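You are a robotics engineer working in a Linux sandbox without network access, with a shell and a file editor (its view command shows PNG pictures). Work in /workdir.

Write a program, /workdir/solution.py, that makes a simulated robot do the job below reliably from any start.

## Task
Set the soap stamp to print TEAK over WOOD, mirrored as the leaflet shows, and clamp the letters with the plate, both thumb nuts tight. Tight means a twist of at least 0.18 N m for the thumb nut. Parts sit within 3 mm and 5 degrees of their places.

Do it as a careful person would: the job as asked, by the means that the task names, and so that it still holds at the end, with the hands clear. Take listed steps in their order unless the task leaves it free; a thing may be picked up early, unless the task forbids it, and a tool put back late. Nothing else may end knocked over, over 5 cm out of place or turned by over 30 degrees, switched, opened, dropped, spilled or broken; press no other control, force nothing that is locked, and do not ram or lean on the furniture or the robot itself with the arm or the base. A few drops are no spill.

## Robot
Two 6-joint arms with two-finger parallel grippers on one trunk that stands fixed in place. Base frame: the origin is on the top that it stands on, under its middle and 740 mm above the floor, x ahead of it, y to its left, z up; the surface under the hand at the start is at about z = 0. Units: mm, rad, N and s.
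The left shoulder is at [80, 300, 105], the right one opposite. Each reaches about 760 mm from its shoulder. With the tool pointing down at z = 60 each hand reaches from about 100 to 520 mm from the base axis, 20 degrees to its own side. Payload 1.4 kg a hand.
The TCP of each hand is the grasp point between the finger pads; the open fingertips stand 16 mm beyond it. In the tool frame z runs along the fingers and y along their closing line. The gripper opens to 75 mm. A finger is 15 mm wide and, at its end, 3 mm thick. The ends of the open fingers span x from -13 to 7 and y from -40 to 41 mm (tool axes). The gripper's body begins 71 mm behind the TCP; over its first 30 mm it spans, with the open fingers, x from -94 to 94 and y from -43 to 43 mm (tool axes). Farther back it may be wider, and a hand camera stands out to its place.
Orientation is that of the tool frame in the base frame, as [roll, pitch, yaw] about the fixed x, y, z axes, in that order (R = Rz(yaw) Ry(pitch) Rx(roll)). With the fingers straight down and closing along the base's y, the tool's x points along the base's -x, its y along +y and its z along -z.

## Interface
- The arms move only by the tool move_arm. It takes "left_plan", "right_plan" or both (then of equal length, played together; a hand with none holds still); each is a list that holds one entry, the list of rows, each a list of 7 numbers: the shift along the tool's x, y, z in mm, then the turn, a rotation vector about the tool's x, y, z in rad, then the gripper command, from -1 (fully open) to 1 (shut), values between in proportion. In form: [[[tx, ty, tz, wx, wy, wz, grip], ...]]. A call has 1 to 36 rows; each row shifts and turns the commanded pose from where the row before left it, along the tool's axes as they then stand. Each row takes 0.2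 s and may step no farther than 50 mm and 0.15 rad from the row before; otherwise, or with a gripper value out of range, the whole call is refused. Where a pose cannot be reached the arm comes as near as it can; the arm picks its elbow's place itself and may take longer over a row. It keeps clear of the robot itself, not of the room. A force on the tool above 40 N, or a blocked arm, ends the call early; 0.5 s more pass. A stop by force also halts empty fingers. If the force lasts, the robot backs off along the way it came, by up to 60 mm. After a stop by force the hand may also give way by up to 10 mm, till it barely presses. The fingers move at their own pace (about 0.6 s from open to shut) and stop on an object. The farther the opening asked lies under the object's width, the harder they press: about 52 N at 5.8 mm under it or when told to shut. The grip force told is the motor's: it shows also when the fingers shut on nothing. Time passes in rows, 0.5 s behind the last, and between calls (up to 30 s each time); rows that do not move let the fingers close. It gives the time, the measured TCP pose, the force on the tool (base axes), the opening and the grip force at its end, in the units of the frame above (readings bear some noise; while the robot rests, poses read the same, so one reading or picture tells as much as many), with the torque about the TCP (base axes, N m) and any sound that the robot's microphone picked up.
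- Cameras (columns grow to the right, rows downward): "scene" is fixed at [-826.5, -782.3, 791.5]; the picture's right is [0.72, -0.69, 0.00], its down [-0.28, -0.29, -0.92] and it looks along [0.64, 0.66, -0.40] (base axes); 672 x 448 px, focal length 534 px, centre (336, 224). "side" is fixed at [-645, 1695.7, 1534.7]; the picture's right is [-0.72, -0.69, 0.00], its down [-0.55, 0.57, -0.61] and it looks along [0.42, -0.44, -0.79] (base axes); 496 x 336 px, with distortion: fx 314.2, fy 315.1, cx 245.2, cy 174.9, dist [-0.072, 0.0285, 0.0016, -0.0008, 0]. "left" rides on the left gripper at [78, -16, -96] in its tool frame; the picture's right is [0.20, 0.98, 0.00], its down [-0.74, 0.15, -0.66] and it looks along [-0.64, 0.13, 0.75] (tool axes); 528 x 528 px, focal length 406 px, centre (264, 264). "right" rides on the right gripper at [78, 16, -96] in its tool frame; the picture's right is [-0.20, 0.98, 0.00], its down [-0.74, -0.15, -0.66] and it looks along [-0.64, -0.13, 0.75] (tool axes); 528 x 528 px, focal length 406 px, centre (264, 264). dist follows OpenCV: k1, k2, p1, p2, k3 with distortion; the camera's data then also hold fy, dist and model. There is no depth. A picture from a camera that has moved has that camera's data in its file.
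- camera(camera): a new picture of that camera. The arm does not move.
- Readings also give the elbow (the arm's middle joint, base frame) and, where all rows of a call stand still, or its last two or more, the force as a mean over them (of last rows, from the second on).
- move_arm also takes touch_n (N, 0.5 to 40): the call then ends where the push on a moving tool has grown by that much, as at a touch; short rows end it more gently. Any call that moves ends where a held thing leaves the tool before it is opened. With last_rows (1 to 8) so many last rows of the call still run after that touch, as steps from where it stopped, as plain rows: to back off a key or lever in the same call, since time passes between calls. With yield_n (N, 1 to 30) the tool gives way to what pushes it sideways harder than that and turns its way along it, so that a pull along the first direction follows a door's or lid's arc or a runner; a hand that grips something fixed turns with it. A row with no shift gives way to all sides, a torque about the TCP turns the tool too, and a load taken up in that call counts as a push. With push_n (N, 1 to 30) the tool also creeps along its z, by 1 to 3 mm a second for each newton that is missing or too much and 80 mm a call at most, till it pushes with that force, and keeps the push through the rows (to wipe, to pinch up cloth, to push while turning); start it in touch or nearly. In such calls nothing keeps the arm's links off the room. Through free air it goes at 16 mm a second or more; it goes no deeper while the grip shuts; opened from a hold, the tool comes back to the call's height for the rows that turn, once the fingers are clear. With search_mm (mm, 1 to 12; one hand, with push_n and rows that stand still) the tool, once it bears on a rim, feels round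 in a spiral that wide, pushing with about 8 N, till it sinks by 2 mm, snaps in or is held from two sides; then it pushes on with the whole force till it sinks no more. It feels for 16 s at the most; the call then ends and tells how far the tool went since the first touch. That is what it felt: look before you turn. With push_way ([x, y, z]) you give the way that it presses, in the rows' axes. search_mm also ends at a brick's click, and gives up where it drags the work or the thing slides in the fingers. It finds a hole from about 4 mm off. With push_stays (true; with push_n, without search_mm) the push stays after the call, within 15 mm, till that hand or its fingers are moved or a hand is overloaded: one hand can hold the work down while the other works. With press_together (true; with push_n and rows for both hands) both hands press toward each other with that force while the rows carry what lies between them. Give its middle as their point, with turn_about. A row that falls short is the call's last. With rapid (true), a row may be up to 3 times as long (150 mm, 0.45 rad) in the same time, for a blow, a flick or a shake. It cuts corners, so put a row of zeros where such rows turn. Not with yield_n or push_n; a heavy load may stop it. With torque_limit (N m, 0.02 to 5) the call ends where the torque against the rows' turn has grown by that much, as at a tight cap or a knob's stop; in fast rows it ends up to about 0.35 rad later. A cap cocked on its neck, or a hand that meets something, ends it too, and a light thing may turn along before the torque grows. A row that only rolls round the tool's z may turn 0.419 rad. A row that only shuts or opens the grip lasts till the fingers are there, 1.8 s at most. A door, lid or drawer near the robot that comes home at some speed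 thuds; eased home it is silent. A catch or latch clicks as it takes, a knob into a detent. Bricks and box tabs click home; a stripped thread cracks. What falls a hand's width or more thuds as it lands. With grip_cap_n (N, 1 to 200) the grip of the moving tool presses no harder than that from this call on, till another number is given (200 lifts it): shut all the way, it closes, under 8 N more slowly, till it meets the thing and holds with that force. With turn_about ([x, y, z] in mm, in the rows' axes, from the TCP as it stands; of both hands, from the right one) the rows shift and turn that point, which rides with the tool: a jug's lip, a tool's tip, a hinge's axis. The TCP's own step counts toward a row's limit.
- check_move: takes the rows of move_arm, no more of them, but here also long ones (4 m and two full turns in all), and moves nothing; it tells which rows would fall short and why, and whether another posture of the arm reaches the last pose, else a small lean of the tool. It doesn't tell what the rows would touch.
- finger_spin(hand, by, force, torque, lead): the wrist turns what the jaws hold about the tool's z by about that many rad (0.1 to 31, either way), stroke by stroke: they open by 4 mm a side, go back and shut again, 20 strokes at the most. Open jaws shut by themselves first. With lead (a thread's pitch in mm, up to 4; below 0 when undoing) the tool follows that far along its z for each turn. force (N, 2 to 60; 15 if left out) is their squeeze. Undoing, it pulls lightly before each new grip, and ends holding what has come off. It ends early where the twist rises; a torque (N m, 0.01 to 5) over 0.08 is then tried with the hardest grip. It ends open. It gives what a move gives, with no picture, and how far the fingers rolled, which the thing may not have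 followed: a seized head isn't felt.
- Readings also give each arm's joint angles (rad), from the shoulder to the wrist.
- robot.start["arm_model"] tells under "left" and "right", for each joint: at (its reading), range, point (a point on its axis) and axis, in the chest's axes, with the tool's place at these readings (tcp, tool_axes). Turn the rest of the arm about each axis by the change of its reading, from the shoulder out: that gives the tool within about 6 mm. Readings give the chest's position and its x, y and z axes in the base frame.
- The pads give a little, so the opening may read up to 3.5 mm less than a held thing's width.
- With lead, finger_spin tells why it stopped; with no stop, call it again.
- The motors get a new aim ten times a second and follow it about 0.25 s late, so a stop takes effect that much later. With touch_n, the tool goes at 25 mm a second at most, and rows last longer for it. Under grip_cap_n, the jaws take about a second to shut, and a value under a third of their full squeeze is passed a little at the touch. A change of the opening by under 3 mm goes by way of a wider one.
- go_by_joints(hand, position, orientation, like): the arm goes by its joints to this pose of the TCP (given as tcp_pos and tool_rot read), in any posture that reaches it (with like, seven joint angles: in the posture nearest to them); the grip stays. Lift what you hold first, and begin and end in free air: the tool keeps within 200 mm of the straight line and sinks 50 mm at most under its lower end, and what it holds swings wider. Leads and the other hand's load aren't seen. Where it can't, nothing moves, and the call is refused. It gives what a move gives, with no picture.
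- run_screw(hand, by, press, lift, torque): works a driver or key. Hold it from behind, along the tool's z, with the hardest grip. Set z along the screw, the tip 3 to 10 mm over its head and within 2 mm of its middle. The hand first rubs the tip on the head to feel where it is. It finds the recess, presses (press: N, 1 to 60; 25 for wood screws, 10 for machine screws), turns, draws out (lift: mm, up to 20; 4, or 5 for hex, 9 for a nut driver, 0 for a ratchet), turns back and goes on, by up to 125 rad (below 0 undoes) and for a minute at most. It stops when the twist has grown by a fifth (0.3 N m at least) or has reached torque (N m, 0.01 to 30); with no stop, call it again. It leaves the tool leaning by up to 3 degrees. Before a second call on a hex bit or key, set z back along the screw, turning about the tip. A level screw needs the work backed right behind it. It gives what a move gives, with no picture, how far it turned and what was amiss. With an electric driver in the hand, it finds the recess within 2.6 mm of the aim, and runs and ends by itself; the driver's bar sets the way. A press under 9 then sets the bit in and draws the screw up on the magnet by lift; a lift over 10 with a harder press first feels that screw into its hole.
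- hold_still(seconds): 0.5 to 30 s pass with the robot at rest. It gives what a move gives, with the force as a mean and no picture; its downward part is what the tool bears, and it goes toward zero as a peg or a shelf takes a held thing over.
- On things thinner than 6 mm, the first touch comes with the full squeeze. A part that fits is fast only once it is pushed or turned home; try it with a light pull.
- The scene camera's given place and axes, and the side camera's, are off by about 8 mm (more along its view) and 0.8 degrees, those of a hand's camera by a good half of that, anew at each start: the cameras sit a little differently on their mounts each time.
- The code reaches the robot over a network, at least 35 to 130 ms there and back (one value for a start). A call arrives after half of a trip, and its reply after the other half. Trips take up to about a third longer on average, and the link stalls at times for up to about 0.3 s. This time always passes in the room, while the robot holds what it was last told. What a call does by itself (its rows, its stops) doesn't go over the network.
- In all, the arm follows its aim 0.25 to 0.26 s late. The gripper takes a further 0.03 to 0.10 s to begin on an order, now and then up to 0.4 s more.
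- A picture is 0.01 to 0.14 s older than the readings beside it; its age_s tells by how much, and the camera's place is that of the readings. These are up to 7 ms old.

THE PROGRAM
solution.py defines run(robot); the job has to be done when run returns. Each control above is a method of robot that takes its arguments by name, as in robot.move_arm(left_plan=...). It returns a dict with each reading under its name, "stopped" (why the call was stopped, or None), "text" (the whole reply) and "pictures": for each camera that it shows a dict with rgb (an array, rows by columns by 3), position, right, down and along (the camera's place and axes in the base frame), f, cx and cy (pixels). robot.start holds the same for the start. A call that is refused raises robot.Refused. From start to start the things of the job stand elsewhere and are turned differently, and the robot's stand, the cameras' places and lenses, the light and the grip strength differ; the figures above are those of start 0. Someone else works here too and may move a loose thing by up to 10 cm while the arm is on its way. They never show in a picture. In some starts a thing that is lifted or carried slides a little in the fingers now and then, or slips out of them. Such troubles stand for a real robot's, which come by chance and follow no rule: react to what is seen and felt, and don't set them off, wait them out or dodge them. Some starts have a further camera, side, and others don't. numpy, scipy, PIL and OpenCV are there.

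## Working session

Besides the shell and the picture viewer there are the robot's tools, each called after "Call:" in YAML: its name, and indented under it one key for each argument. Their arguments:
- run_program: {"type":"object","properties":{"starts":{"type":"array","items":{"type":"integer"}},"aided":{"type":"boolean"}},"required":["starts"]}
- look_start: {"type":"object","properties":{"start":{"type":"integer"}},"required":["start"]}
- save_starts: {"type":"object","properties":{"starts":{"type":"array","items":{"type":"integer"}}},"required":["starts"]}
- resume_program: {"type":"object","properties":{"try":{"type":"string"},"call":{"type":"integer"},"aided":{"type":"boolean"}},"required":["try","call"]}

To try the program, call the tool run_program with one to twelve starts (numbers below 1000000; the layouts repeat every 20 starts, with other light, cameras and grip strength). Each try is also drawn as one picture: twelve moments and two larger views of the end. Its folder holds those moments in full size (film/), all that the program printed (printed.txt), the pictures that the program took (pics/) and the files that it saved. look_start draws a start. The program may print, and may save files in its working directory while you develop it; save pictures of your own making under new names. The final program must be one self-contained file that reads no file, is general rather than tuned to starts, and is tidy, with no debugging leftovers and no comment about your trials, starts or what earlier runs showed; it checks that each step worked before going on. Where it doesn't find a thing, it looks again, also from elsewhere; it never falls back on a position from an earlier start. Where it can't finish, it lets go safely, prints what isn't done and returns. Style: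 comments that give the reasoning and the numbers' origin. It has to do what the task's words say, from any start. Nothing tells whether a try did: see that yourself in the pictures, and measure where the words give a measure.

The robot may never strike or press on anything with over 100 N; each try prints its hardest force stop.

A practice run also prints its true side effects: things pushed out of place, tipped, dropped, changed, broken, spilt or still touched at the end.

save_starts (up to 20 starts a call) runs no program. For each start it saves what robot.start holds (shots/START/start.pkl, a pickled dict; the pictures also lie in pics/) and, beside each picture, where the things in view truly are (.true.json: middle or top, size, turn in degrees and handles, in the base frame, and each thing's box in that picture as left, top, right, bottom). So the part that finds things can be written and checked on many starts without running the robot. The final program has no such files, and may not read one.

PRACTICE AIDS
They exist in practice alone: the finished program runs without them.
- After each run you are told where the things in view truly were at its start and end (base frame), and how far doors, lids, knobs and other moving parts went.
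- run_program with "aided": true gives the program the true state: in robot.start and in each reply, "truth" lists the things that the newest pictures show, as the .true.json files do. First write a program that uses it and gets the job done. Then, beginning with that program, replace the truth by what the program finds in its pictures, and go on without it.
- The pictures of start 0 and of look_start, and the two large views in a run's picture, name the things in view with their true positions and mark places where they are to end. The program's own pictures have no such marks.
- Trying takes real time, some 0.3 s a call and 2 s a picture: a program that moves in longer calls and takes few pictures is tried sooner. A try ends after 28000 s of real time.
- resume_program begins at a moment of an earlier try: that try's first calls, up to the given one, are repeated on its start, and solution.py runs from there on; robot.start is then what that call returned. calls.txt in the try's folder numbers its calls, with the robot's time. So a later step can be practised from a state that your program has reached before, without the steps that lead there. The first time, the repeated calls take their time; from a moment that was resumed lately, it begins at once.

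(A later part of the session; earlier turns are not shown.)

```bash
cd /workdir; cat src/e_finding.py
```

```text
# ----------------------------------------------------------------------------------------------
# Finding the parts in pictures
# ----------------------------------------------------------------------------------------------

# Halfway between the hue of each material and that of the nearest other one (wood, or the board).
HUE_LIMIT = {"blue": 0.09, "steel": -0.045, "brass": 0.09, "red": 0.11}

# The raised letters as they read on the blocks, that is mirrored: strokes 1.8 mm wide. N, I and L
# lie on the board as well and must not be mistaken for the others.
STROKES = {
    "T": [[(-5.5, 5.5), (5.5, 5.5)], [(0, 5.5), (0, -5.5)]],
    "E": [[(-5, 5.5), (4.3, 5.5), (4.3, -5.5), (-5, -5.5)], [(4.3, 0), (-3, 0)]],
    "A": [[(-5.3, -5.5), (0, 5.5), (5.3, -5.5)], [(-3, -1.4), (3, -1.4)]],
    "K": [[(4.2, 5.5), (4.2, -5.5)], [(-4.5, 5.5), (3.8, 0), (-4.5, -5.5)]],
    "W": [[(-5.7, 5.5), (-3, -5.5), (0, 2), (3, -5.5), (5.7, 5.5)]],
    "O": [[(-2.3, 5.4), (2.3, 5.4), (5.3, 2.3), (5.3, -2.3), (2.3, -5.4), (-2.3, -5.4), (-5.3, -2.3),
           (-5.3, 2.3), (-2.3, 5.4)]],
    "D": [[(4.2, 5.5), (4.2, -5.5), (-1, -5.5), (-5.2, -2.3), (-5.2, 2.3), (-1, 5.5), (4.2, 5.5)]],
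    "N": [[(-4.6, 5.5), (-4.6, -5.5), (4.6, 5.5), (4.6, -5.5)]],
    "I": [[(0, 5.5), (0, -5.5)]],
    "L": [[(3.7, 5.5), (3.7, -5.5), (-4.3, -5.5)]]}
LETTERS = "".join(STROKES)
# A letter counts as read where its votes lead by this much. One good view gives an O a lead of
# about 0.4 over a D, and the other letters over 1.
SURE = 0.4


def resting_turns(*families, spin=0.0):
    return [[turn(yaw * DEG * Z) @ turn(np.array(tip) * DEG) @ turn(spin * Z) for yaw in yaws] for tip, yaws in families]


# A block stands, lies on a flat side, or lies on its foot's flange with the head lower; its ends are
# much alike in silhouette, so each way round is tried. A nut lies flat, leans, stands on its rim or
# lies upside down.
RESTING = {
    BLOCK: resting_turns(((0, 0, 0), range(0, 180, 15)), *itertools.product(
        ((0, 90, 0), (96, 0, 0)), (range(0, 180, 15), range(180, 360, 15)))),
    NUT: resting_turns(((0, 0, 0), [0]), *[((tip, 0, 0), range(0, 360, 30)) for tip in (20, 40, 60)],
                       ((90, 0, 0), range(0, 360, 20)), ((180, 0, 0), [0]), spin=FLAT / 2)}


def evidence_of(shot, colour, view):
    """1 where a pixel has that colour, -1 where it hasn't, 0 where it is covered or washed out."""
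    return np.float32(np.clip((shot.channel(colour) - HUE_LIMIT[colour]) / 0.03, glare(shot.rgb) - 1, 1) * view)


def search_flat(shots, shape, height, middle, extent):
    """Likely frames, best first, of the holder or the plate with its top face at that height."""
    cell = 3.0
    steps = np.arange(-extent - 120, extent + 120, cell)
    grid = np.stack([*np.meshgrid(middle[0] + steps, middle[1] + steps), np.full((len(steps),) * 2, height)], -1)
    total = np.zeros(grid.shape[:2], np.float32)
    for shot in shots:
        pixels = np.float32(shot.pixel_of(grid))
        near = np.linalg.norm(grid - shot.camera[:3, 3], axis=-1) < 520
        total += near * cv2.remap(evidence_of(shot, shape.colour, shot.open_view()), pixels[..., 0], pixels[..., 1],
                                  cv2.INTER_LINEAR)
    total = np.clip(total, -1, 1)
    kernel_grid = np.stack(np.meshgrid(*[np.arange(-40, 41) * cell] * 2), -1)
    half, top = shape.corners.max(0)[:2], shape.corners[:, 2].max()
    found = []
    for yaw in np.arange(0, 180, 4) * DEG:
        outside = (np.abs(kernel_grid @ turn(yaw * Z)[:2, :2]) - half).max(-1)
        kernel = np.float32(np.where(outside < 0, 1, -0.7 * (outside > 3) * (outside < 18)))
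        _, score, _, (column, row) = cv2.minMaxLoc(cv2.matchTemplate(total, kernel, cv2.TM_CCORR))
        found.append((score / (outside < 0).sum(), lying_flat(*grid[row + 40, column + 40] - top * Z, yaw)))
    return sorted(found, key=lambda entry: -entry[0])


def read_letter(shot, frame, view):
    """How well each letter, at each quarter turn, matches the block's top face (correlation)."""
    ray = unit(inverse(frame)[:3, 3] - BODY_TOP * Z)
    steps = np.arange(-32, 33) / 4
    face = np.stack([*np.meshgrid(steps, steps), np.full((len(steps),) * 2, BODY_TOP)], -1)
    pixels = np.float32(shot.project(frame, face))
    inner = slice(6, -6)
    scores = np.zeros((len(LETTERS), 4))
    if ray[2] < 0.3 or shot.look_up(view, pixels[inner, inner].reshape(-1, 2)).mean() < 0.97:
        return scores
    seen = cv2.remap(shot.rgb[..., :2].sum(2), pixels[..., 0], pixels[..., 1], cv2.INTER_LINEAR)
    seen = np.log(np.minimum(seen, np.float32(np.percentile(seen[inner, inner], 85))) + 20)     # without glints
    # A raised stroke hides a strip of the face behind it, and a far one is blurred.
    hidden = -ray[:2] / ray[2] * (LETTER_TOP - 0.3 - BODY_TOP)
    blur = 4 * frame[2, 3] / shot.focal * 0.9
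    for (index, letter), quarter in itertools.product(enumerate(LETTERS), range(4)):
        drawn = np.full(seen.shape, 255, np.uint8)
        for stroke, share in itertools.product(STROKES[letter], np.linspace(0, 1, 2 + int(norm(hidden)))):
            corners = np.array(stroke) @ turn(quarter * np.pi / 2 * Z)[:2, :2].T + share * hidden
            cv2.polylines(drawn, [np.int32((corners * 4 + 32) * 16)], False, 0, 6, shift=4)
        drawn = cv2.GaussianBlur(np.float32(drawn), (0, 0), blur)[inner, inner]
        scores[index, quarter] = cv2.matchTemplate(seen, drawn, cv2.TM_CCOEFF_NORMED).max()
    return np.clip(scores, 0, 0.95)


def collar_side(shot, frame, view):
    """A nut's frame, turned over if the picture has the grey collar on the wheel's other face."""
    over = frame @ turn_about((COLLAR_HEIGHT + NUT_HEIGHT) / 2 * Z, np.pi * X)
    facing = unit(inverse(frame)[:3, 3] - NUT.middle)[2]
    plain, collared = (frame, over) if facing > 0 else (over, frame)
    on_wheel = view & (cv2.erode(shot.paint(shot.blank(), frame, NUT.solids), np.ones((3, 3), np.uint8)) > 0)
    rings = [shot.project(collared, ring) for ring in (circle(0.7 * COLLAR_RADIUS, 0), circle(12, COLLAR_HEIGHT))]
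    collar, wheel = (shot.look_up(shot.channel("red"), ring[shot.look_up(on_wheel, ring)]) for ring in rings)
    if abs(facing) < 0.3 or min(len(collar), len(wheel)) < 6 or np.median(wheel) < HUE_LIMIT["red"]:
        return frame
    return collared if np.median(collar) < 0.3 * np.median(wheel) else plain


class Sighting:
    """A part as one picture shows it. Its frame is in the base frame."""

    def __init__(self, shot, shape, fit, view):
        frame = collar_side(shot, fit.frame, view) if shape is NUT else fit.frame
        # A tilt that is within the error of a fit is taken for such an error.
        self.shape, self.share, self.frame = shape, fit.share, shape.levelled(shot.camera @ frame, 2.2)
        self.middle = apply(self.frame, shape.middle)
        self.distance = norm(self.middle - shot.camera[:3, 3])
        self.in_view = shot.look_up(view, shot.project(fit.frame, shape.edges[:, :3])).mean()
        self.votes, self.merit = np.zeros((len(LETTERS), 4)), fit.share
        if shape is BLOCK:
            scores = read_letter(shot, fit.frame, view)
            # Log-likelihoods. Far, slanting and badly fitted faces are misread, so they count less.
            steepness = unit(inverse(fit.frame)[:3, 3] - BODY_TOP * Z)[2]
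            self.votes = -np.log(1 - scores ** 2) * (
                ramp(steepness, 0.35, 0.7) * ramp(self.distance, 420, 270) * ramp(fit.share, 0.35, 0.7))
            # A letter's top points along the foot, which is plain to see on a lying block.
            self.votes[:, 1::2] *= self.frame[2, 2] > 0.9
            crosswise = scores[:, 1::2].max() > max(0.6, scores[:, ::2].max() + 0.08)
            self.merit += 0.25 * max(0, scores[:, ::2].max() - 0.5) - 0.3 * crosswise
        self.worth = (max(self.merit, 0) * self.in_view) ** 2 / self.distance


def sight(shot, shape, frame, view, leaning=False):
    """Fits a part near this frame. Unless it leans on something, its height and tilt are known better than its place."""
    height, tilt = (4, 0.2) if leaning or shape.leans(frame) else (2.5, 0.03)
    sightings = []
    # The flanges hardly show in a silhouette, so a standing block is tried both ways.
    for guess in [frame] + [spun(frame, np.pi / 2)] * int(shape is BLOCK and frame[2, 2] > 0.9):
        to_base = np.kron(np.eye(2), guess[:3, :3])
        trust = to_base.T @ weights(5, 5, height, tilt, tilt, 0.15) @ to_base
        guess = shot.seen_from_here(guess)
        fit = fit_shape(shot, shape, guess, trust, 8 if guess[2, 3] > 200 else 14, view, restarts=2 + 4 * (frame[2, 2] < 0.9))
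        sightings.append(Sighting(shot, shape, fit, view))
    best = max(sightings, key=lambda sighting: sighting.merit)
    best.votes[:, ::2] += 3 * (best.share - min(s.share for s in sightings)) * ramp(best.distance, 420, 270)
    return best


def find_plate(shot, view, expected):
    """The plate, at an expected frame or wherever else the picture shows it; None if it doesn't."""
    def guesses():
        yield from ((frame, 0.06) for frame in expected)
        # It lies low, on its rests or on the board, or else askew on the letters.
        for height, tilt in ((RESTS_TOP, 0.06), (45, 0.2)):
            score, frame = search_flat([shot], PLATE, height, shot.point_at(shot.centre + (0, -100), height), 200)[0]
            if score > 0.2:
                yield frame, tilt

    for frame, tilt in guesses():
        trust = weights(8, 8, 80 * tilt, tilt, 0.7 * tilt, 0.06)
        fit = fit_shape(shot, PLATE, shot.seen_from_here(frame), trust, 25, view, restarts=8)
        dbg("fit", "plate", shot, PLATE, fit, shot.seen_from_here(frame))  #DBG
        if fit.share > 0.6 and fit.matched > 40:
            return Sighting(shot, PLATE, fit, view)
    return None


def silhouette_matches(shot, shape, evidence, pixel, ground_at):
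    """For each way of resting, the frame whose silhouette covers most of the colour near this pixel."""
    # Near an edge, the part may be on the one level or on the other.
    grounds = {ground_at(shot.point_at(pixel, height) + aside) for height in (4, 20, 36)
               for aside in 6 * np.array([X, -X, Y, -Y])}
    scale = min(1.0, 1.2 * apply(inverse(shot.camera), shot.point_at(pixel, max(grounds) + 12))[2] / shot.focal)
    to_patch = np.c_[scale * np.eye(2), 60 - scale * pixel]
    patch = cv2.warpAffine(evidence, to_patch, (120, 120))
    # A block's dark letter, and a nut's collar and highlight, are parts of them.
    patch = cv2.morphologyEx(patch, cv2.MORPH_CLOSE, np.ones((5, 5) if shape is BLOCK else (15, 15), np.uint8))
    if shape is NUT:        # only the dark bore tells which way it leans
        red = np.log(cv2.warpAffine(shot.rgb[..., 0], to_patch, (120, 120), borderValue=255) + 10)
        square = np.ones((11, 11), np.uint8)
        patch[(cv2.erode(patch, square) > 0) & (cv2.morphologyEx(red, cv2.MORPH_BLACKHAT, square) > 0.4)] = -1
    results = []
    for ground, family in itertools.product(grounds, RESTING[shape]):
        tried = []
        for rotation in family:
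            height = ground - ((shape.corners - shape.middle) @ rotation[2]).min()
            frame = pose(shot.point_at(pixel, height) - rotation @ shape.middle, rotation)
            drawn = np.zeros((76, 76), np.float32)
            parts = [(solid, 1) for solid in shape.solids]
            facing = unit(apply(inverse(frame), shot.camera[:3, 3]))[2]
            if abs(facing) > 0.3 and shape is NUT:
                parts.append((circle(BORE / 2, NUT_HEIGHT * (facing > 0)), -2))
            elif facing > 0.3:      # seen from aside, a block's face is too dark to show its hue
                parts.append((shape.solids[1][4:], 0.2 + 0.8 * ramp(facing * rotation[2, 2], 0.7, 0.9)))
            for solid, value in parts:
                corners = (shot.project(shot.seen_from_here(frame), solid) - pixel) * scale + 38
                cv2.fillConvexPoly(drawn, cv2.convexHull(np.int32(corners * 16)), value, shift=4)
            _, score, _, place = cv2.minMaxLoc(cv2.matchTemplate(patch, drawn, cv2.TM_CCORR))
            moved = shot.point_at(pixel + (np.array(place) - 22) / scale, height) - shot.point_at(pixel, height)
            tried.append((score, score / max(np.abs(drawn).sum(), 1), shifted(frame, moved)))
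        results.append(max(tried, key=lambda entry: entry[0]))
    return sorted(results, key=lambda entry: -entry[0])


def likeliest(shot, shape, view, matches):
    """The best sighting from these matches, if any. Most parts stand, and few lean on something."""
    best, best_odds = None, 0
    for leaning, (score, filled, frame) in itertools.product((False, True), matches):
        good = best is not None and best.share > 0.7
        if filled < 0.25 or score < (0.8 if good else 0.65) * matches[0][0] or leaning and (good or frame[2, 2] > 0.98):
            continue
        sighting = sight(shot, shape, frame, view, leaning)
        odds = score / matches[0][0] + sighting.merit + 0.1 * (sighting.frame[2, 2] > 0.98) - 0.15 * leaning
        if sighting.share > 0.35 and odds > best_odds:
            best, best_odds = sighting, odds
    return best


def find_parts(shot, shape, view, ground_at):
    """All blocks, or all nuts, that the picture shows within 420 mm.

    From under 30 degrees above the ground, a standing block can't be told from one that lies farther off.
    """
    evidence = evidence_of(shot, shape.colour, view)
    sightings = []
    for _ in range(14):
        depth = cv2.distanceTransform(np.uint8(cv2.GaussianBlur(evidence, (0, 0), 1) > 0.3), cv2.DIST_L2, 3)
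        _, radius, _, pixel = cv2.minMaxLoc(depth)
        if radius < 3:
            break
        pixel = np.array(pixel, float)
        distance = norm(shot.point_at(pixel, BOARD_TOP + 12) - shot.camera[:3, 3])
        done = cv2.circle(shot.blank(), tuple(pixel.astype(int)), int(radius + 3), 1, -1)
        if distance < min(420, 2 * (shot.camera[2, 3] - BOARD_TOP - 12)) and radius * distance / shot.focal > 2.5:
            sighting = likeliest(shot, shape, view, silhouette_matches(shot, shape, evidence, pixel, ground_at))
            if sighting is not None:
                sightings.append(sighting)
                done |= shot.cover([(shot.seen_from_here(sighting.frame), shape)], 5)
        evidence[done > 0] = np.minimum(evidence[done > 0], 0)
    return sightings
```

```bash
cd /workdir; cat src/f_bench.py
```

```text
# ----------------------------------------------------------------------------------------------
# What is known to lie on the bench
# ----------------------------------------------------------------------------------------------

def plain_to_see(rays):
    """Whether a part would be found along these rays to the camera: it is near enough, not seen
    too flat, and not from straight above, where it mirrors the lamp."""
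    distance = np.linalg.norm(rays, axis=-1)
    return (distance < 370) & (np.cos(56 * DEG) * distance < rays[..., 2]) & (rays[..., 2] < np.cos(14 * DEG) * distance)


def hand_points(opening):
    """Points all over the hand (tool frame), each with the room that it needs in a fourth column.

    The room grows away from the fingertips, since the hand's tilt is only known to 2 degrees or so.
    """
    points = []
    sections = FINGER_SECTIONS[::-1]
    for z in (16, 13, 9, 5, 0, -6, -13, -21, -32, -45, -58):
        far, near, thick = (np.interp(z, sections[:, 0], sections[:, i]) for i in (1, 2, 3))
        points += [(x, sign * (opening / 2 + outwards), z, (16 - z) / 30) for sign in (-1, 1)
                   for x in np.linspace(far, near, 4 if z > -10 else 5) for outwards in (0, thick)]
    points += [(x, y, -71, 4) for x in np.linspace(-94, 94, 13) for y in np.linspace(-43, 43, 6)]
    points += [(x, y, z, 6) for x in (-94, -47, 0, 47, 98) for y in (-43, 0, 43) for z in (-101, -135)]
    points += [(*-WRIST_TO_TCP, 85)]        # the wrist, whose motor stands out
    return np.array(points)


def placed(tool, points):
    return np.c_[apply(tool, points[:, :3]), points[:, 3]]


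def clearance(points):
    """Room between such points and the table."""
    return (points[:, 2] - points[:, 3]).min()


class Thing:
    """A block, a nut or the plate."""

    def __init__(self, shape, frame):
        self.shape, self.frame, self.worth = shape, frame, 0.0
        self.votes = np.zeros((len(LETTERS), 4))        # for each letter at each quarter turn of the frame
        self.in_place = False       # put where it is to end
        self.looks = []             # poses of the tool from which it was looked at closely
        self.bad_grips = []         # arms and poses of the tool with which it could not be taken
        self.bad_spots = []         # places where it could not be set down

    @property
    def middle(self):
        return apply(self.frame, self.shape.middle)

    @property
    def upright(self):
        return self.frame[2, 2] > 0.97

    @property
    def letter(self):
        return LETTERS[self.votes.max(1).argmax()] if self.votes.any() else None

    @property
    def symmetric(self):
        return self.letter in ("O", "N", "I")

    @property
    def lead(self):
        """By how much its letter, this way round, leads all other readings."""
        rivals = self.votes.copy()
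        rivals[self.votes.max(1).argmax(), ::2 if self.symmetric else 4] = 0
        return self.votes.max() - rivals.max()

    @property
    def known(self):
        """A lying block shows its letter at such a slant that it may well be misread."""
        return self.shape is not BLOCK or self.upright and self.lead > SURE

    def absorb(self, sighting, newest_counts=False):
        """Takes over what a picture shows, where that is better than what was known."""
        count = {BLOCK: 4 if sighting.frame[2, 2] > 0.9 else 2, NUT: 12, PLATE: 2}[self.shape]
        twins = [spun(sighting.frame, 2 * np.pi * i / count) for i in range(count)]
        steps = int(np.argmin([norm(difference(self.frame, twin)[3:]) for twin in twins]))
        alike = norm(difference(self.frame, twins[steps])[3:]) < 0.5
        if newest_counts or sighting.worth > 0.9 * self.worth and (alike or sighting.merit > 0.6):
            self.frame, self.worth = twins[steps], sighting.worth
            self.votes *= alike
        elif not alike:
            return
        if self.shape is BLOCK:
            # Older votes fade, so that good views can overrule them.
            self.votes *= 1 - 0.1 * min(sighting.votes.max(), 2)
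            self.votes += np.roll(sighting.votes, -steps * 4 // count, 1)
            best = self.votes[self.votes.max(1).argmax()]
            quarter = int((best[:2] + best[2:] if self.symmetric else best).argmax())
            self.frame, self.votes = spun(self.frame, quarter * np.pi / 2), np.roll(self.votes, -quarter, 1)


class Bench:
    """The fixtures, placed by the holder's frame, and the loose things among them."""

    def __init__(self):
        self.holder, self.things = None, []
        # Boxes, as frame and half sizes, and how far they are padded. The robot refuses to bring a
        # hand within 70 mm of the axis of an arm's base.
        self.fixtures = [(pose(), (56, 56, 100), 0), (pose(-75 * X), (45, 35, 600), 0)]      # the mast
        self.fixtures += [(pose(base * (1, 1, 0)), (0, 0, 100), 76) for base in BASE.values()]
        # The places to search: all within the arms' reach.
        self.cells = np.array([(x, y, 20.0) for x in range(80, 720, 30) for y in range(-540, 541, 30)
                               if np.hypot(x - 60, abs(y) - 300) < 680])
        self.wanting = np.ones(len(self.cells), int)        # in how many more pictures each is to be seen
        self.last_loss = np.array([350.0, 0, 0])            # a search spreads from here

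    def search_anew(self, around=None):
        room = self.obstacles(fixtures_only=True)
        self.wanting = np.array([int(room(np.r_[cell + 20 * Z, 0][None]) > 8) for cell in self.cells])
        if around is not None:
            # What is lost mostly lies close by, but may be hidden or washed out in any one picture.
            self.last_loss = around
            self.wanting[np.linalg.norm((self.cells - around)[:, :2], axis=1) < 130] *= 2
        for thing in self.things:
            thing.looks = thing.looks[-1:]

    def set_holder(self, frame):
        self.holder = frame
        self.leaflet = frame @ pose((0, LEAFLET_Y, -HOLDER_TOP), turn(-LEAFLET_LEAN * X))
        length, depth, height = HOLDER_SIZE
        slope = LEAFLET_HEIGHT / np.cos(LEAFLET_LEAN)
        boxes = [((0, BOARD_Y, -HOLDER_TOP), (BOARD_SIZE[0] / 2, BOARD_SIZE[1] / 2, BOARD_TOP)),
                 (-height * Z, (length / 2, depth / 2, height)),
                 (-height * Z, (length / 2 + 12, 22, 7)), (-height * Z, (52, depth / 2 + 12, 7)),      # its stops
                 ((0, LEAFLET_Y + 100, -HOLDER_TOP), (LEAFLET_WIDTH / 2, 100, 4)),     # the leaflet's foot
                 ((0, LEAFLET_Y + 140, 0), (130, 60, 120)),                            # and its prop
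                 ((0, WALL_Y + 100, 0), (2000, 100, 2000))]
        for side in (-1, 1):
            boxes += [(side * STUD_X * X, (3, 3, STUD_TOP)), ((side * RESTS_X, RESTS_Y, -HOLDER_TOP), (6, 46, RESTS_TOP))]
        self.fixtures[4:] = [(frame @ pose(middle), half, 0) for middle, half in boxes]
        self.fixtures += [(self.leaflet @ pose((0, 4, slope / 2)), (LEAFLET_WIDTH / 2, 4, slope / 2), 6)]

    @property
    def on_rests(self):
        return self.holder @ pose((0, RESTS_Y, RESTS_TOP - HOLDER_TOP))

    def ground_at(self, point, thing=None):
        """Height of what a thing would rest on there."""
        for plate in self.all(PLATE):
            if plate is not thing and (np.abs(apply(inverse(plate.frame), point)[:2]) < PLATE.corners.max(0)[:2] - 4).all():
                return plate.frame[2, 3] + PLATE_SIZE[2]
        x, y, _ = apply(inverse(self.holder), point)
        if abs(x) < HOLDER_SIZE[0] / 2 - 4 and abs(y) < HOLDER_SIZE[1] / 2 - 4:
            return HOLDER_TOP
        return BOARD_TOP if self.inside_board(point) > 0 else 0.0

    def settled(self, thing, ray=-Z):
        """A loose thing's frame, brought to the ground along a ray if it was seen near it."""
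        gap = apply(thing.frame, thing.shape.corners)[:, 2].min() - self.ground_at(thing.middle, thing)
        return shifted(thing.frame, ray * gap / max(-ray[2], 0.5) * (abs(gap) < 6 and not thing.in_place))

    def inside_board(self, point):
        return (np.array(BOARD_SIZE) / 2 - np.abs(apply(inverse(self.holder), point)[:2] - (0, BOARD_Y))).min()

    def all(self, shape):
        return [thing for thing in self.things if thing.shape is shape]

    def loose(self, shape):
        return [thing for thing in self.all(shape) if not thing.in_place]

    def obstacles(self, ignoring=None, fixtures_only=False):
        """Returns a function that gives the least room left round points of four columns."""
        boxes = [(*box, False) for box in self.fixtures]
        for thing in self.things:
            if thing is not ignoring and not fixtures_only:
                solids = thing.shape.solids if thing.shape is BLOCK else [thing.shape.corners]
                frame = self.settled(thing)
                boxes += [(frame @ pose((solid.max(0) + solid.min(0)) / 2), np.ptp(solid, axis=0) / 2, 0.3, not thing.in_place)
                          for solid in solids]
        frames, halves, paddings, loose = (np.array(column, float) for column in zip(*boxes))
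        into = np.linalg.inv(frames)[:, :3]

        def room(points):
            middle = points[:, :3].mean(0)
            extent = np.linalg.norm(points[:, :3] - middle, axis=1).max() + points[:, 3].max() + 30
            near = (np.abs(into[..., :3] @ middle + into[..., 3]) - halves).max(1) - paddings < extent
            beyond = np.abs(into[near, :, :3] @ points[:, :3].T + into[near, :, 3:]) - halves[near, :, None]
            distance = np.linalg.norm(np.maximum(beyond, 0), axis=1) + np.minimum(beyond.max(1), 0) - paddings[near, None]
            # Under the hand's body a loose thing is out of the camera's sight, so it gets twice the room.
            distance -= loose[near, None] * np.minimum(points[:, 3], 5)
            return (np.minimum(distance.min(0, initial=np.inf), points[:, 2]) - points[:, 3]).min()

        return room

    def behind_leaflet(self, eye, points):
        eye, points = apply(inverse(self.leaflet), eye), apply(inverse(self.leaflet), np.atleast_2d(points))
        crossing = eye + (points - eye) * eye[1] / np.minimum(eye[1] - points[:, 1:2], -1e-6)
        return (points[:, 1] > -5) & (np.abs(crossing[:, 0]) < LEAFLET_WIDTH / 2 + 15)

    def take_in(self, shot, view, target=None):
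        """Brings the things up to date with a picture. Returns whether it shows the target."""
        shown = self.update(shot, view, BLOCK, target) + self.update(shot, view, NUT, target)
        if target in self.loose(PLATE) or not self.all(PLATE):
            shown += self.update_plate(shot, view)
        self.wanting -= (shot.look_up(shot.well_inside(view & (glare(shot.rgb) < 0.5)), shot.pixel_of(self.cells))
                         & ~self.behind_leaflet(shot.camera[:3, 3], self.cells)
                         & plain_to_see(shot.camera[:3, 3] - self.cells))
        return target in shown

    def update_plate(self, shot, view):
        view = view & (shot.cover([(shot.seen_from_here(thing.frame), BLOCK) for thing in self.all(BLOCK)], 3) == 0)
        sighting = find_plate(shot, view, [plate.frame for plate in self.all(PLATE)])
        if sighting is None:
            return []
        if not self.all(PLATE):
            self.things.append(Thing(PLATE, sighting.frame))
        self.all(PLATE)[0].absorb(sighting, True)
        return self.all(PLATE)

    def sightings(self, shot, view, shape, target):
        """The loose blocks, or nuts, in a picture, best first. The target is first sought where it was."""
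        eye, taken = shot.camera[:3, 3], [thing for thing in self.all(shape) if thing.in_place]
        expected = [sight(shot, shape, self.settled(target, unit(target.middle - eye)), view)] if target in self.loose(shape) else []
        expected = [sighting for sighting in expected if sighting.share > 0.55 and sighting.in_view > 0.5]
        taken += [sighting for sighting in expected if sighting.share > 0.75]
        rest = view & (shot.cover([(shot.seen_from_here(one.frame), shape) for one in taken], 13) == 0)
        others = [sighting for sighting in find_parts(shot, shape, rest, self.ground_at)
                  if not self.behind_leaflet(eye, sighting.middle)[0]
                  and all(norm(one.middle - sighting.middle) > 15 for one in taken)]
        for sighting in expected:
            rivals = [other for other in others if norm(other.middle - sighting.middle) < 15]
            if all(rival.share < sighting.share + 0.12 for rival in rivals):
                return [sighting] + sorted(set(others) - set(rivals), key=lambda other: -other.worth)
        return sorted(others, key=lambda other: -other.worth)

    def update(self, shot, view, shape, target):
        """Matches the blocks, or the nuts, in a picture to the known ones. Returns those that it shows well."""
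        unseen, shown = self.loose(shape), []
        for sighting in self.sightings(shot, view, shape, target):
            thing = min(unseen, key=lambda one: norm(one.middle - sighting.middle), default=None)
            # Errors of the camera's pose grow with the distance; so did those of the earlier sighting.
            if thing is None or norm(thing.middle - sighting.middle) > 14 + 0.04 * sighting.distance:
                crowded = any(norm(one.middle - sighting.middle) < 16 for one in self.all(shape))
                if sighting.merit < 0.6 or sighting.in_view < 0.6 or crowded:
                    continue
                thing = Thing(shape, sighting.frame)
                self.things.append(thing)
            else:
                unseen.remove(thing)
            shown += [thing] * (sighting.share > 0.55)
            thing.absorb(sighting, thing is target and thing in shown)
        self.forget_missing(shot, view, unseen)
        return shown

    def forget_missing(self, shot, view, things):
        """Drops things whose place is in plain view and shows nothing of their colour."""
        for thing in things:
            frame = shot.seen_from_here(thing.frame)
            place = view & (shot.paint(shot.blank(), frame, thing.shape.solids) > 0)
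            whole = shot.look_up(view, shot.project(frame, thing.shape.edges[:, :3])).mean() > 0.85
            if whole and place.any() and norm(frame[:3, 3]) < 340:
                if (evidence_of(shot, thing.shape.colour, view)[place] > -0.1).mean() < 0.1:
                    self.things.remove(thing)
                    if thing.known or thing.looks:
                        self.search_anew(thing.middle)

    def free_spots(self, thing):
        """Frames in which a thing can be set down: flat and empty, on the board or close beside it."""
        if thing.shape is PLATE:
            return np.array([self.on_rests, spun(self.on_rests, np.pi)])
        room = self.obstacles(thing)
        spots = [np.r_[cell[:2], self.ground_at(cell)] for cell in self.cells[self.cells[:, 0] < 480]
                 if abs(self.inside_board(cell)) > 24 and self.inside_board(cell) > -90
                 and all(norm((cell - bad)[:2]) > 45 for bad in thing.bad_spots)]
        disc = np.vstack([(0, 0), polygon(0, 0, 16, 6), polygon(0, 0, 32, 14)])
        ring = np.array([(x, y, z, 0) for x, y in disc for z in (6, 14)])
        return np.array([lying_flat(*spot, yaw * DEG) for spot in spots
                         if spot[2] <= BOARD_TOP and room(ring + np.r_[spot, 0]) > 2.5 for yaw in range(0, 360, 15)])
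```

```bash
cd /workdir; cat src/g_arm.py
```

```text
# ----------------------------------------------------------------------------------------------
# An arm
# ----------------------------------------------------------------------------------------------

TRAVEL_HEIGHT = 72.0        # for the lowest point in the hand: the set letters reach up to 53 mm
PAD = np.array([-1.5, 0.0, 11.0])       # middle of the part of the pads that grips, in the tool's frame
SAFE_MARGIN = 0.035         # rad from a joint's limit; the commanded pose is known to about 0.01


# Where an arm truly is differs from its readings by offsets of the six joints, a nudge of the tool
# and a nudge of the whole arm. Gravity bends the shoulder down and tips the trunk a little.
USUAL_ERRORS = np.r_[0, 0.015, 0, 0, 0, 0, 1.3, 0, -1.5, 0, 0, 0, 0, 0, 0, 0, -0.014, 0]
ERROR_SPREADS = np.r_[[0.025] * 6, [0.8] * 3, [0.003] * 3, 5, 3, 2, 0.005, 0.01, 0.015]


class Setback(Exception):
    """A step went wrong, but can be begun anew."""


class Arm:
    """Poses are true ones, as well as the calibration knows them, unless they are called readings."""

    def __init__(self, robot, side, bench):
        self.robot, self.side, self.bench = robot, side, bench
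        self.errors = USUAL_ERRORS
        self.hand, self.white = inverse(MOUNT[side]), np.ones(3)
        self.order = -1.0                   # the gripper's command
        self.held, self.grip = None, None   # the thing in the hand, and the tool's pose in its frame
        self.first_grip = None              # that pose as the fingers closed
        self.take_readings(robot.start)
        self.aim = self.reading             # the reading that the present command should give
        self.astray = False                 # whether the last move ended far from its aim
        self.open_shot = None               # any picture with the fingers open

    def take_readings(self, reply):
        position, angles = reply[self.side + "_tcp_pos"], reply[self.side + "_tool_rot"]
        self.reading = pose(position, Rotation.from_euler("xyz", angles).as_matrix())
        self.width = reply[self.side + "_width"]
        self.force, self.torque = np.array(reply[self.side + "_ft_force"]), np.array(reply[self.side + "_torque"])

    def tool_at(self, joints, errors=None):
        errors = self.errors if errors is None else errors
        return nudged(nudged(np.eye(4), errors[12:]) @ forward(self.side, joints + errors[:6]), errors[6:12])

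    def joints_for(self, tools):
        of_tool, of_arm = (inverse(nudged(np.eye(4), nudge)) for nudge in (self.errors[6:12], self.errors[12:]))
        return backward(self.side, of_arm @ tools @ of_tool) - self.errors[:6]

    @property
    def joints(self):
        return backward(self.side, self.reading)

    @property
    def tool(self):
        return self.tool_at(self.joints)

    @property
    def load(self):
        """The frame of the thing in the hand."""
        return self.tool @ inverse(self.grip)

    @property
    def dropped(self):
        return self.held is not None and self.width < 6

    def closed_on(self, width):
        """The pads give: the opening may read up to 3.5 mm less than the width."""
        return -4.5 < self.width - width < 2

    @property
    def slid(self):
        """Whether the thing has moved so far in the fingers that it has to be taken anew."""
        return (norm(apply(self.grip, PAD) - apply(self.first_grip, PAD)) > 5.5
                or norm(difference(self.grip, self.first_grip)[3:]) > 14 * DEG)

    def margin(self, tools):
        joints = self.joints_for(tools)
        return np.minimum(joints - LOWEST, HIGHEST - joints).min(-1)

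    def keeps_off_robot(self, tools):
        """Whether the forearm stays clear of the mast, and the hand of the other arm."""
        other = BASE[self.side][:2] * (1, -1)
        wrists = tools[..., :3, 3] - tools[..., :3, :3] @ WRIST_TO_TCP
        room = np.minimum(*(np.linalg.norm(place[..., :2] - other, axis=-1) for place in (wrists, tools[..., :3, 3])))
        return (room > 220) & (self.joints_for(tools)[..., 0] < 80 * DEG)

    def outline(self, opening=None):
        """The points of the hand and of what it holds, in the tool's frame."""
        points = hand_points(self.width if opening is None else opening)
        if self.held is None:
            return points
        load = apply(inverse(self.grip), np.vstack([self.held.shape.corners, self.held.shape.edges[::5, :3]]))
        return np.vstack([points, np.c_[load, np.zeros(len(load))]])

    # Pictures

    def shoot(self):
        shot = Shot(self.robot.camera(camera=self.side)["pictures"][self.side], self.side, self.width, self.white)
        self.reading = shot.reading @ inverse(MOUNT[self.side])
        self.place_camera(shot)
        return shot

    def place_camera(self, shot):
        shot.hand = self.hand
        shot.joints = backward(self.side, shot.reading @ inverse(MOUNT[self.side]))
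        shot.camera = self.tool_at(shot.joints) @ inverse(self.hand)

    # Moves

    def send(self, rows, pressing=False, **options):
        """Plays rows, 36 to a call. Returns the last reply; its "stopped" tells of an early end."""
        for start in range(0, len(rows), 36):
            part = [[float(value) for value in row] for row in rows[start:start + 36]]
            try:
                reply = self.robot.move_arm(**{self.side + "_plan": [part]}, **options)
            except self.robot.Refused as refusal:
                raise Setback(refusal) from refusal
            self.take_readings(reply)
            way = [self.aim]
            for row in part:
                way += [nudged(way[-1], np.array(row[:6]) * share) for share in np.linspace(0, 1, 9)[1:]]
            if reply["stopped"]:    # the command stays on the rows' line, as far as the tool got
                self.aim = min(way, key=lambda there: norm(difference(there, self.reading) * (1, 1, 1, 300, 300, 300)))
                break
            self.aim = way[-1]
        # The soft joints come to rest about 1 mm off at random, and more with a load. So the aim
        # is drawn only part of the way to where they rest, unless the arm has found its own way.
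        lag = difference(self.aim, self.reading)
        dbg("lag", self, lag, reply)  #DBG
        self.astray = norm(lag[:3]) > 14 or norm(lag[3:]) > 0.07
        self.aim = nudged(self.aim, lag * (1 if self.astray else 0 if pressing else 0.4))
        return reply

    def rows_through(self, readings, pace):
        """Rows from the commanded pose through these poses, slower at both ends. Pace is in mm a row."""
        poses = [self.aim, *readings]
        steps = [difference(a, b) for a, b in zip(poses, poses[1:])]
        lengths = np.r_[0, np.cumsum([max(norm(s[:3]), 300 * norm(s[3:]), 1e-6) for s in steps])]
        marks = [0.0]
        while marks[-1] < lengths[-1]:
            marks.append(marks[-1] + min(pace, 6 + 0.7 * marks[-1], 4 + 0.45 * (lengths[-1] - marks[-1])))
        rows, here = [], self.aim
        for mark in np.array(marks[1:]) * lengths[-1] / marks[-1]:
            i = min(np.searchsorted(lengths, mark, side="right"), len(steps)) - 1
            there = nudged(poses[i], steps[i] * (mark - lengths[i]) / (lengths[i + 1] - lengths[i]))
            rows.append([*difference(here, there), self.order])
            here = there
        return rows

    def glide(self, *tools, pace=12.0, **options):
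        """A short move in straight lines. Returns whether it ended at a limit of the torque."""
        if self.margin(np.array(tools)).min() < 0:
            raise Setback("that pose is out of reach")
        rows = self.rows_through([forward(self.side, self.joints_for(tool)) for tool in tools], pace)
        stopped = self.send(rows + [[0] * 6 + [self.order]], **options)["stopped"]
        if stopped and ("torque_limit" not in options or self.dropped):
            raise Setback(stopped)
        return bool(stopped)

    def lift(self, height):
        points = np.zeros((1, 4))
        way = self.raised(self.joints, points, self.tool[2, 3] + height)
        self.send(self.rows_through([forward(self.side, joints) for joints in way[1:]], 12) + [[0] * 6 + [self.order]])
        if self.dropped:
            raise Setback("it has slipped out of the fingers")

    def relax(self):
        """Takes the command back to where the tool is, so that it presses on nothing."""
        self.glide(self.tool, pace=4, pressing=True)

    def order_opening(self, opening):
        """The fingers go to that opening during the next move."""
        self.order = float(np.clip(1 - opening / (FULL_OPENING / 2), -1, 1))

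    def set_opening(self, opening):
        self.order_opening(opening)
        self.send([[0] * 6 + [self.order]], pressing=True)

    def raised(self, joints, points, height=TRAVEL_HEIGHT):
        """Joint angles step by step up to that height: straight up, or else from the shoulder."""
        way = [joints]
        while len(way) < 40:
            tool = self.tool_at(way[-1])
            lacking = height - clearance(placed(tool, points))
            if lacking < 1:
                break
            higher = shifted(tool, min(lacking, 8) * Z)
            way.append(self.joints_for(higher) if self.margin(higher) > SAFE_MARGIN else way[-1] - (0, 0.015, 0, 0, 0, 0))
        return way

    def route(self, goal, opening=None):
        """Joint angles up, over and down to the goal that keep off all known things, or None."""
        points, room = self.outline(opening), self.bench.obstacles(self.held)
        # Within a few millimetres sideways there is no need to go up first.
        height = TRAVEL_HEIGHT if norm((goal - self.tool)[:2, 3]) > 45 or norm(difference(self.tool, goal)[3:]) > 0.3 else 0
        up, down = self.raised(self.joints, points, height), self.raised(self.joints_for(goal), points, height)[::-1]

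        def room_at(joints):
            return room(placed(self.tool_at(joints), points))

        def drawn_in(joints, radius):
            middle = backward(self.side, pose(BASE[self.side] + (radius, 0, 50), DOWN))
            return np.r_[joints[0], middle[1:5], joints[5]]

        if min(map(room_at, down)) < min(1.0, room_at(down[-1]) - 1):
            return None
        needed = min(10, room_at(up[-1]) - 1, room_at(down[0]) - 1)
        detours = [[]] + [[drawn_in(joints, radius) for joints in ends] for radius in (300, 230, 150)
                          for ends in ([down[0]], [up[-1]], [up[-1], down[0]])]
        for detour in detours:
            corners, over = [up[-1], *detour, down[0]], []
            for a, b in zip(corners, corners[1:]):
                over += [self.raised(joints, points, height)[-1]
                         for joints in np.linspace(a, b, 2 + int(np.abs(b - a).max() / 0.05))[1:]]
            if all(room_at(joints) > needed for joints in over):
                return up[1:] + over + down[1:]
        return None

    def travel(self, goal, opening=None):
        way = self.route(goal, opening) if self.margin(goal) > 0 else None
        if way is None:
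            raise Setback("there is no free way")
        rows = self.rows_through([forward(self.side, joints) for joints in way], 42.0 if self.held is None else 30.0)
        reply = self.send(rows + [[0] * 6 + [self.order]] * 2)
        if reply["stopped"] or self.astray:
            raise Setback(reply["stopped"] or "the arm does not get there")

    def facing(self, azimuth, radius, height):
        """Fingers down, by the readings, at a place round the arm's base. The azimuth counts inwards."""
        swing = turn(HANDED[self.side] * azimuth * DEG * Z)
        reading = pose(BASE[self.side] * (1, 1, 0) + swing @ (radius, 0, height), swing @ DOWN)
        return self.tool_at(backward(self.side, reading))

    def park(self):
        """Out of the other arm's way, and clear of the work and of the wall."""
        room, points = self.bench.obstacles(), hand_points(FULL_OPENING)
        goal = max((self.facing(azimuth, 170, 160) for azimuth in (-40, -20, 0)),
                   key=lambda tool: min(10, room(placed(tool, points))))
        if norm(self.tool[:3, 3] - goal[:3, 3]) > 40:
            self.travel(goal)
```

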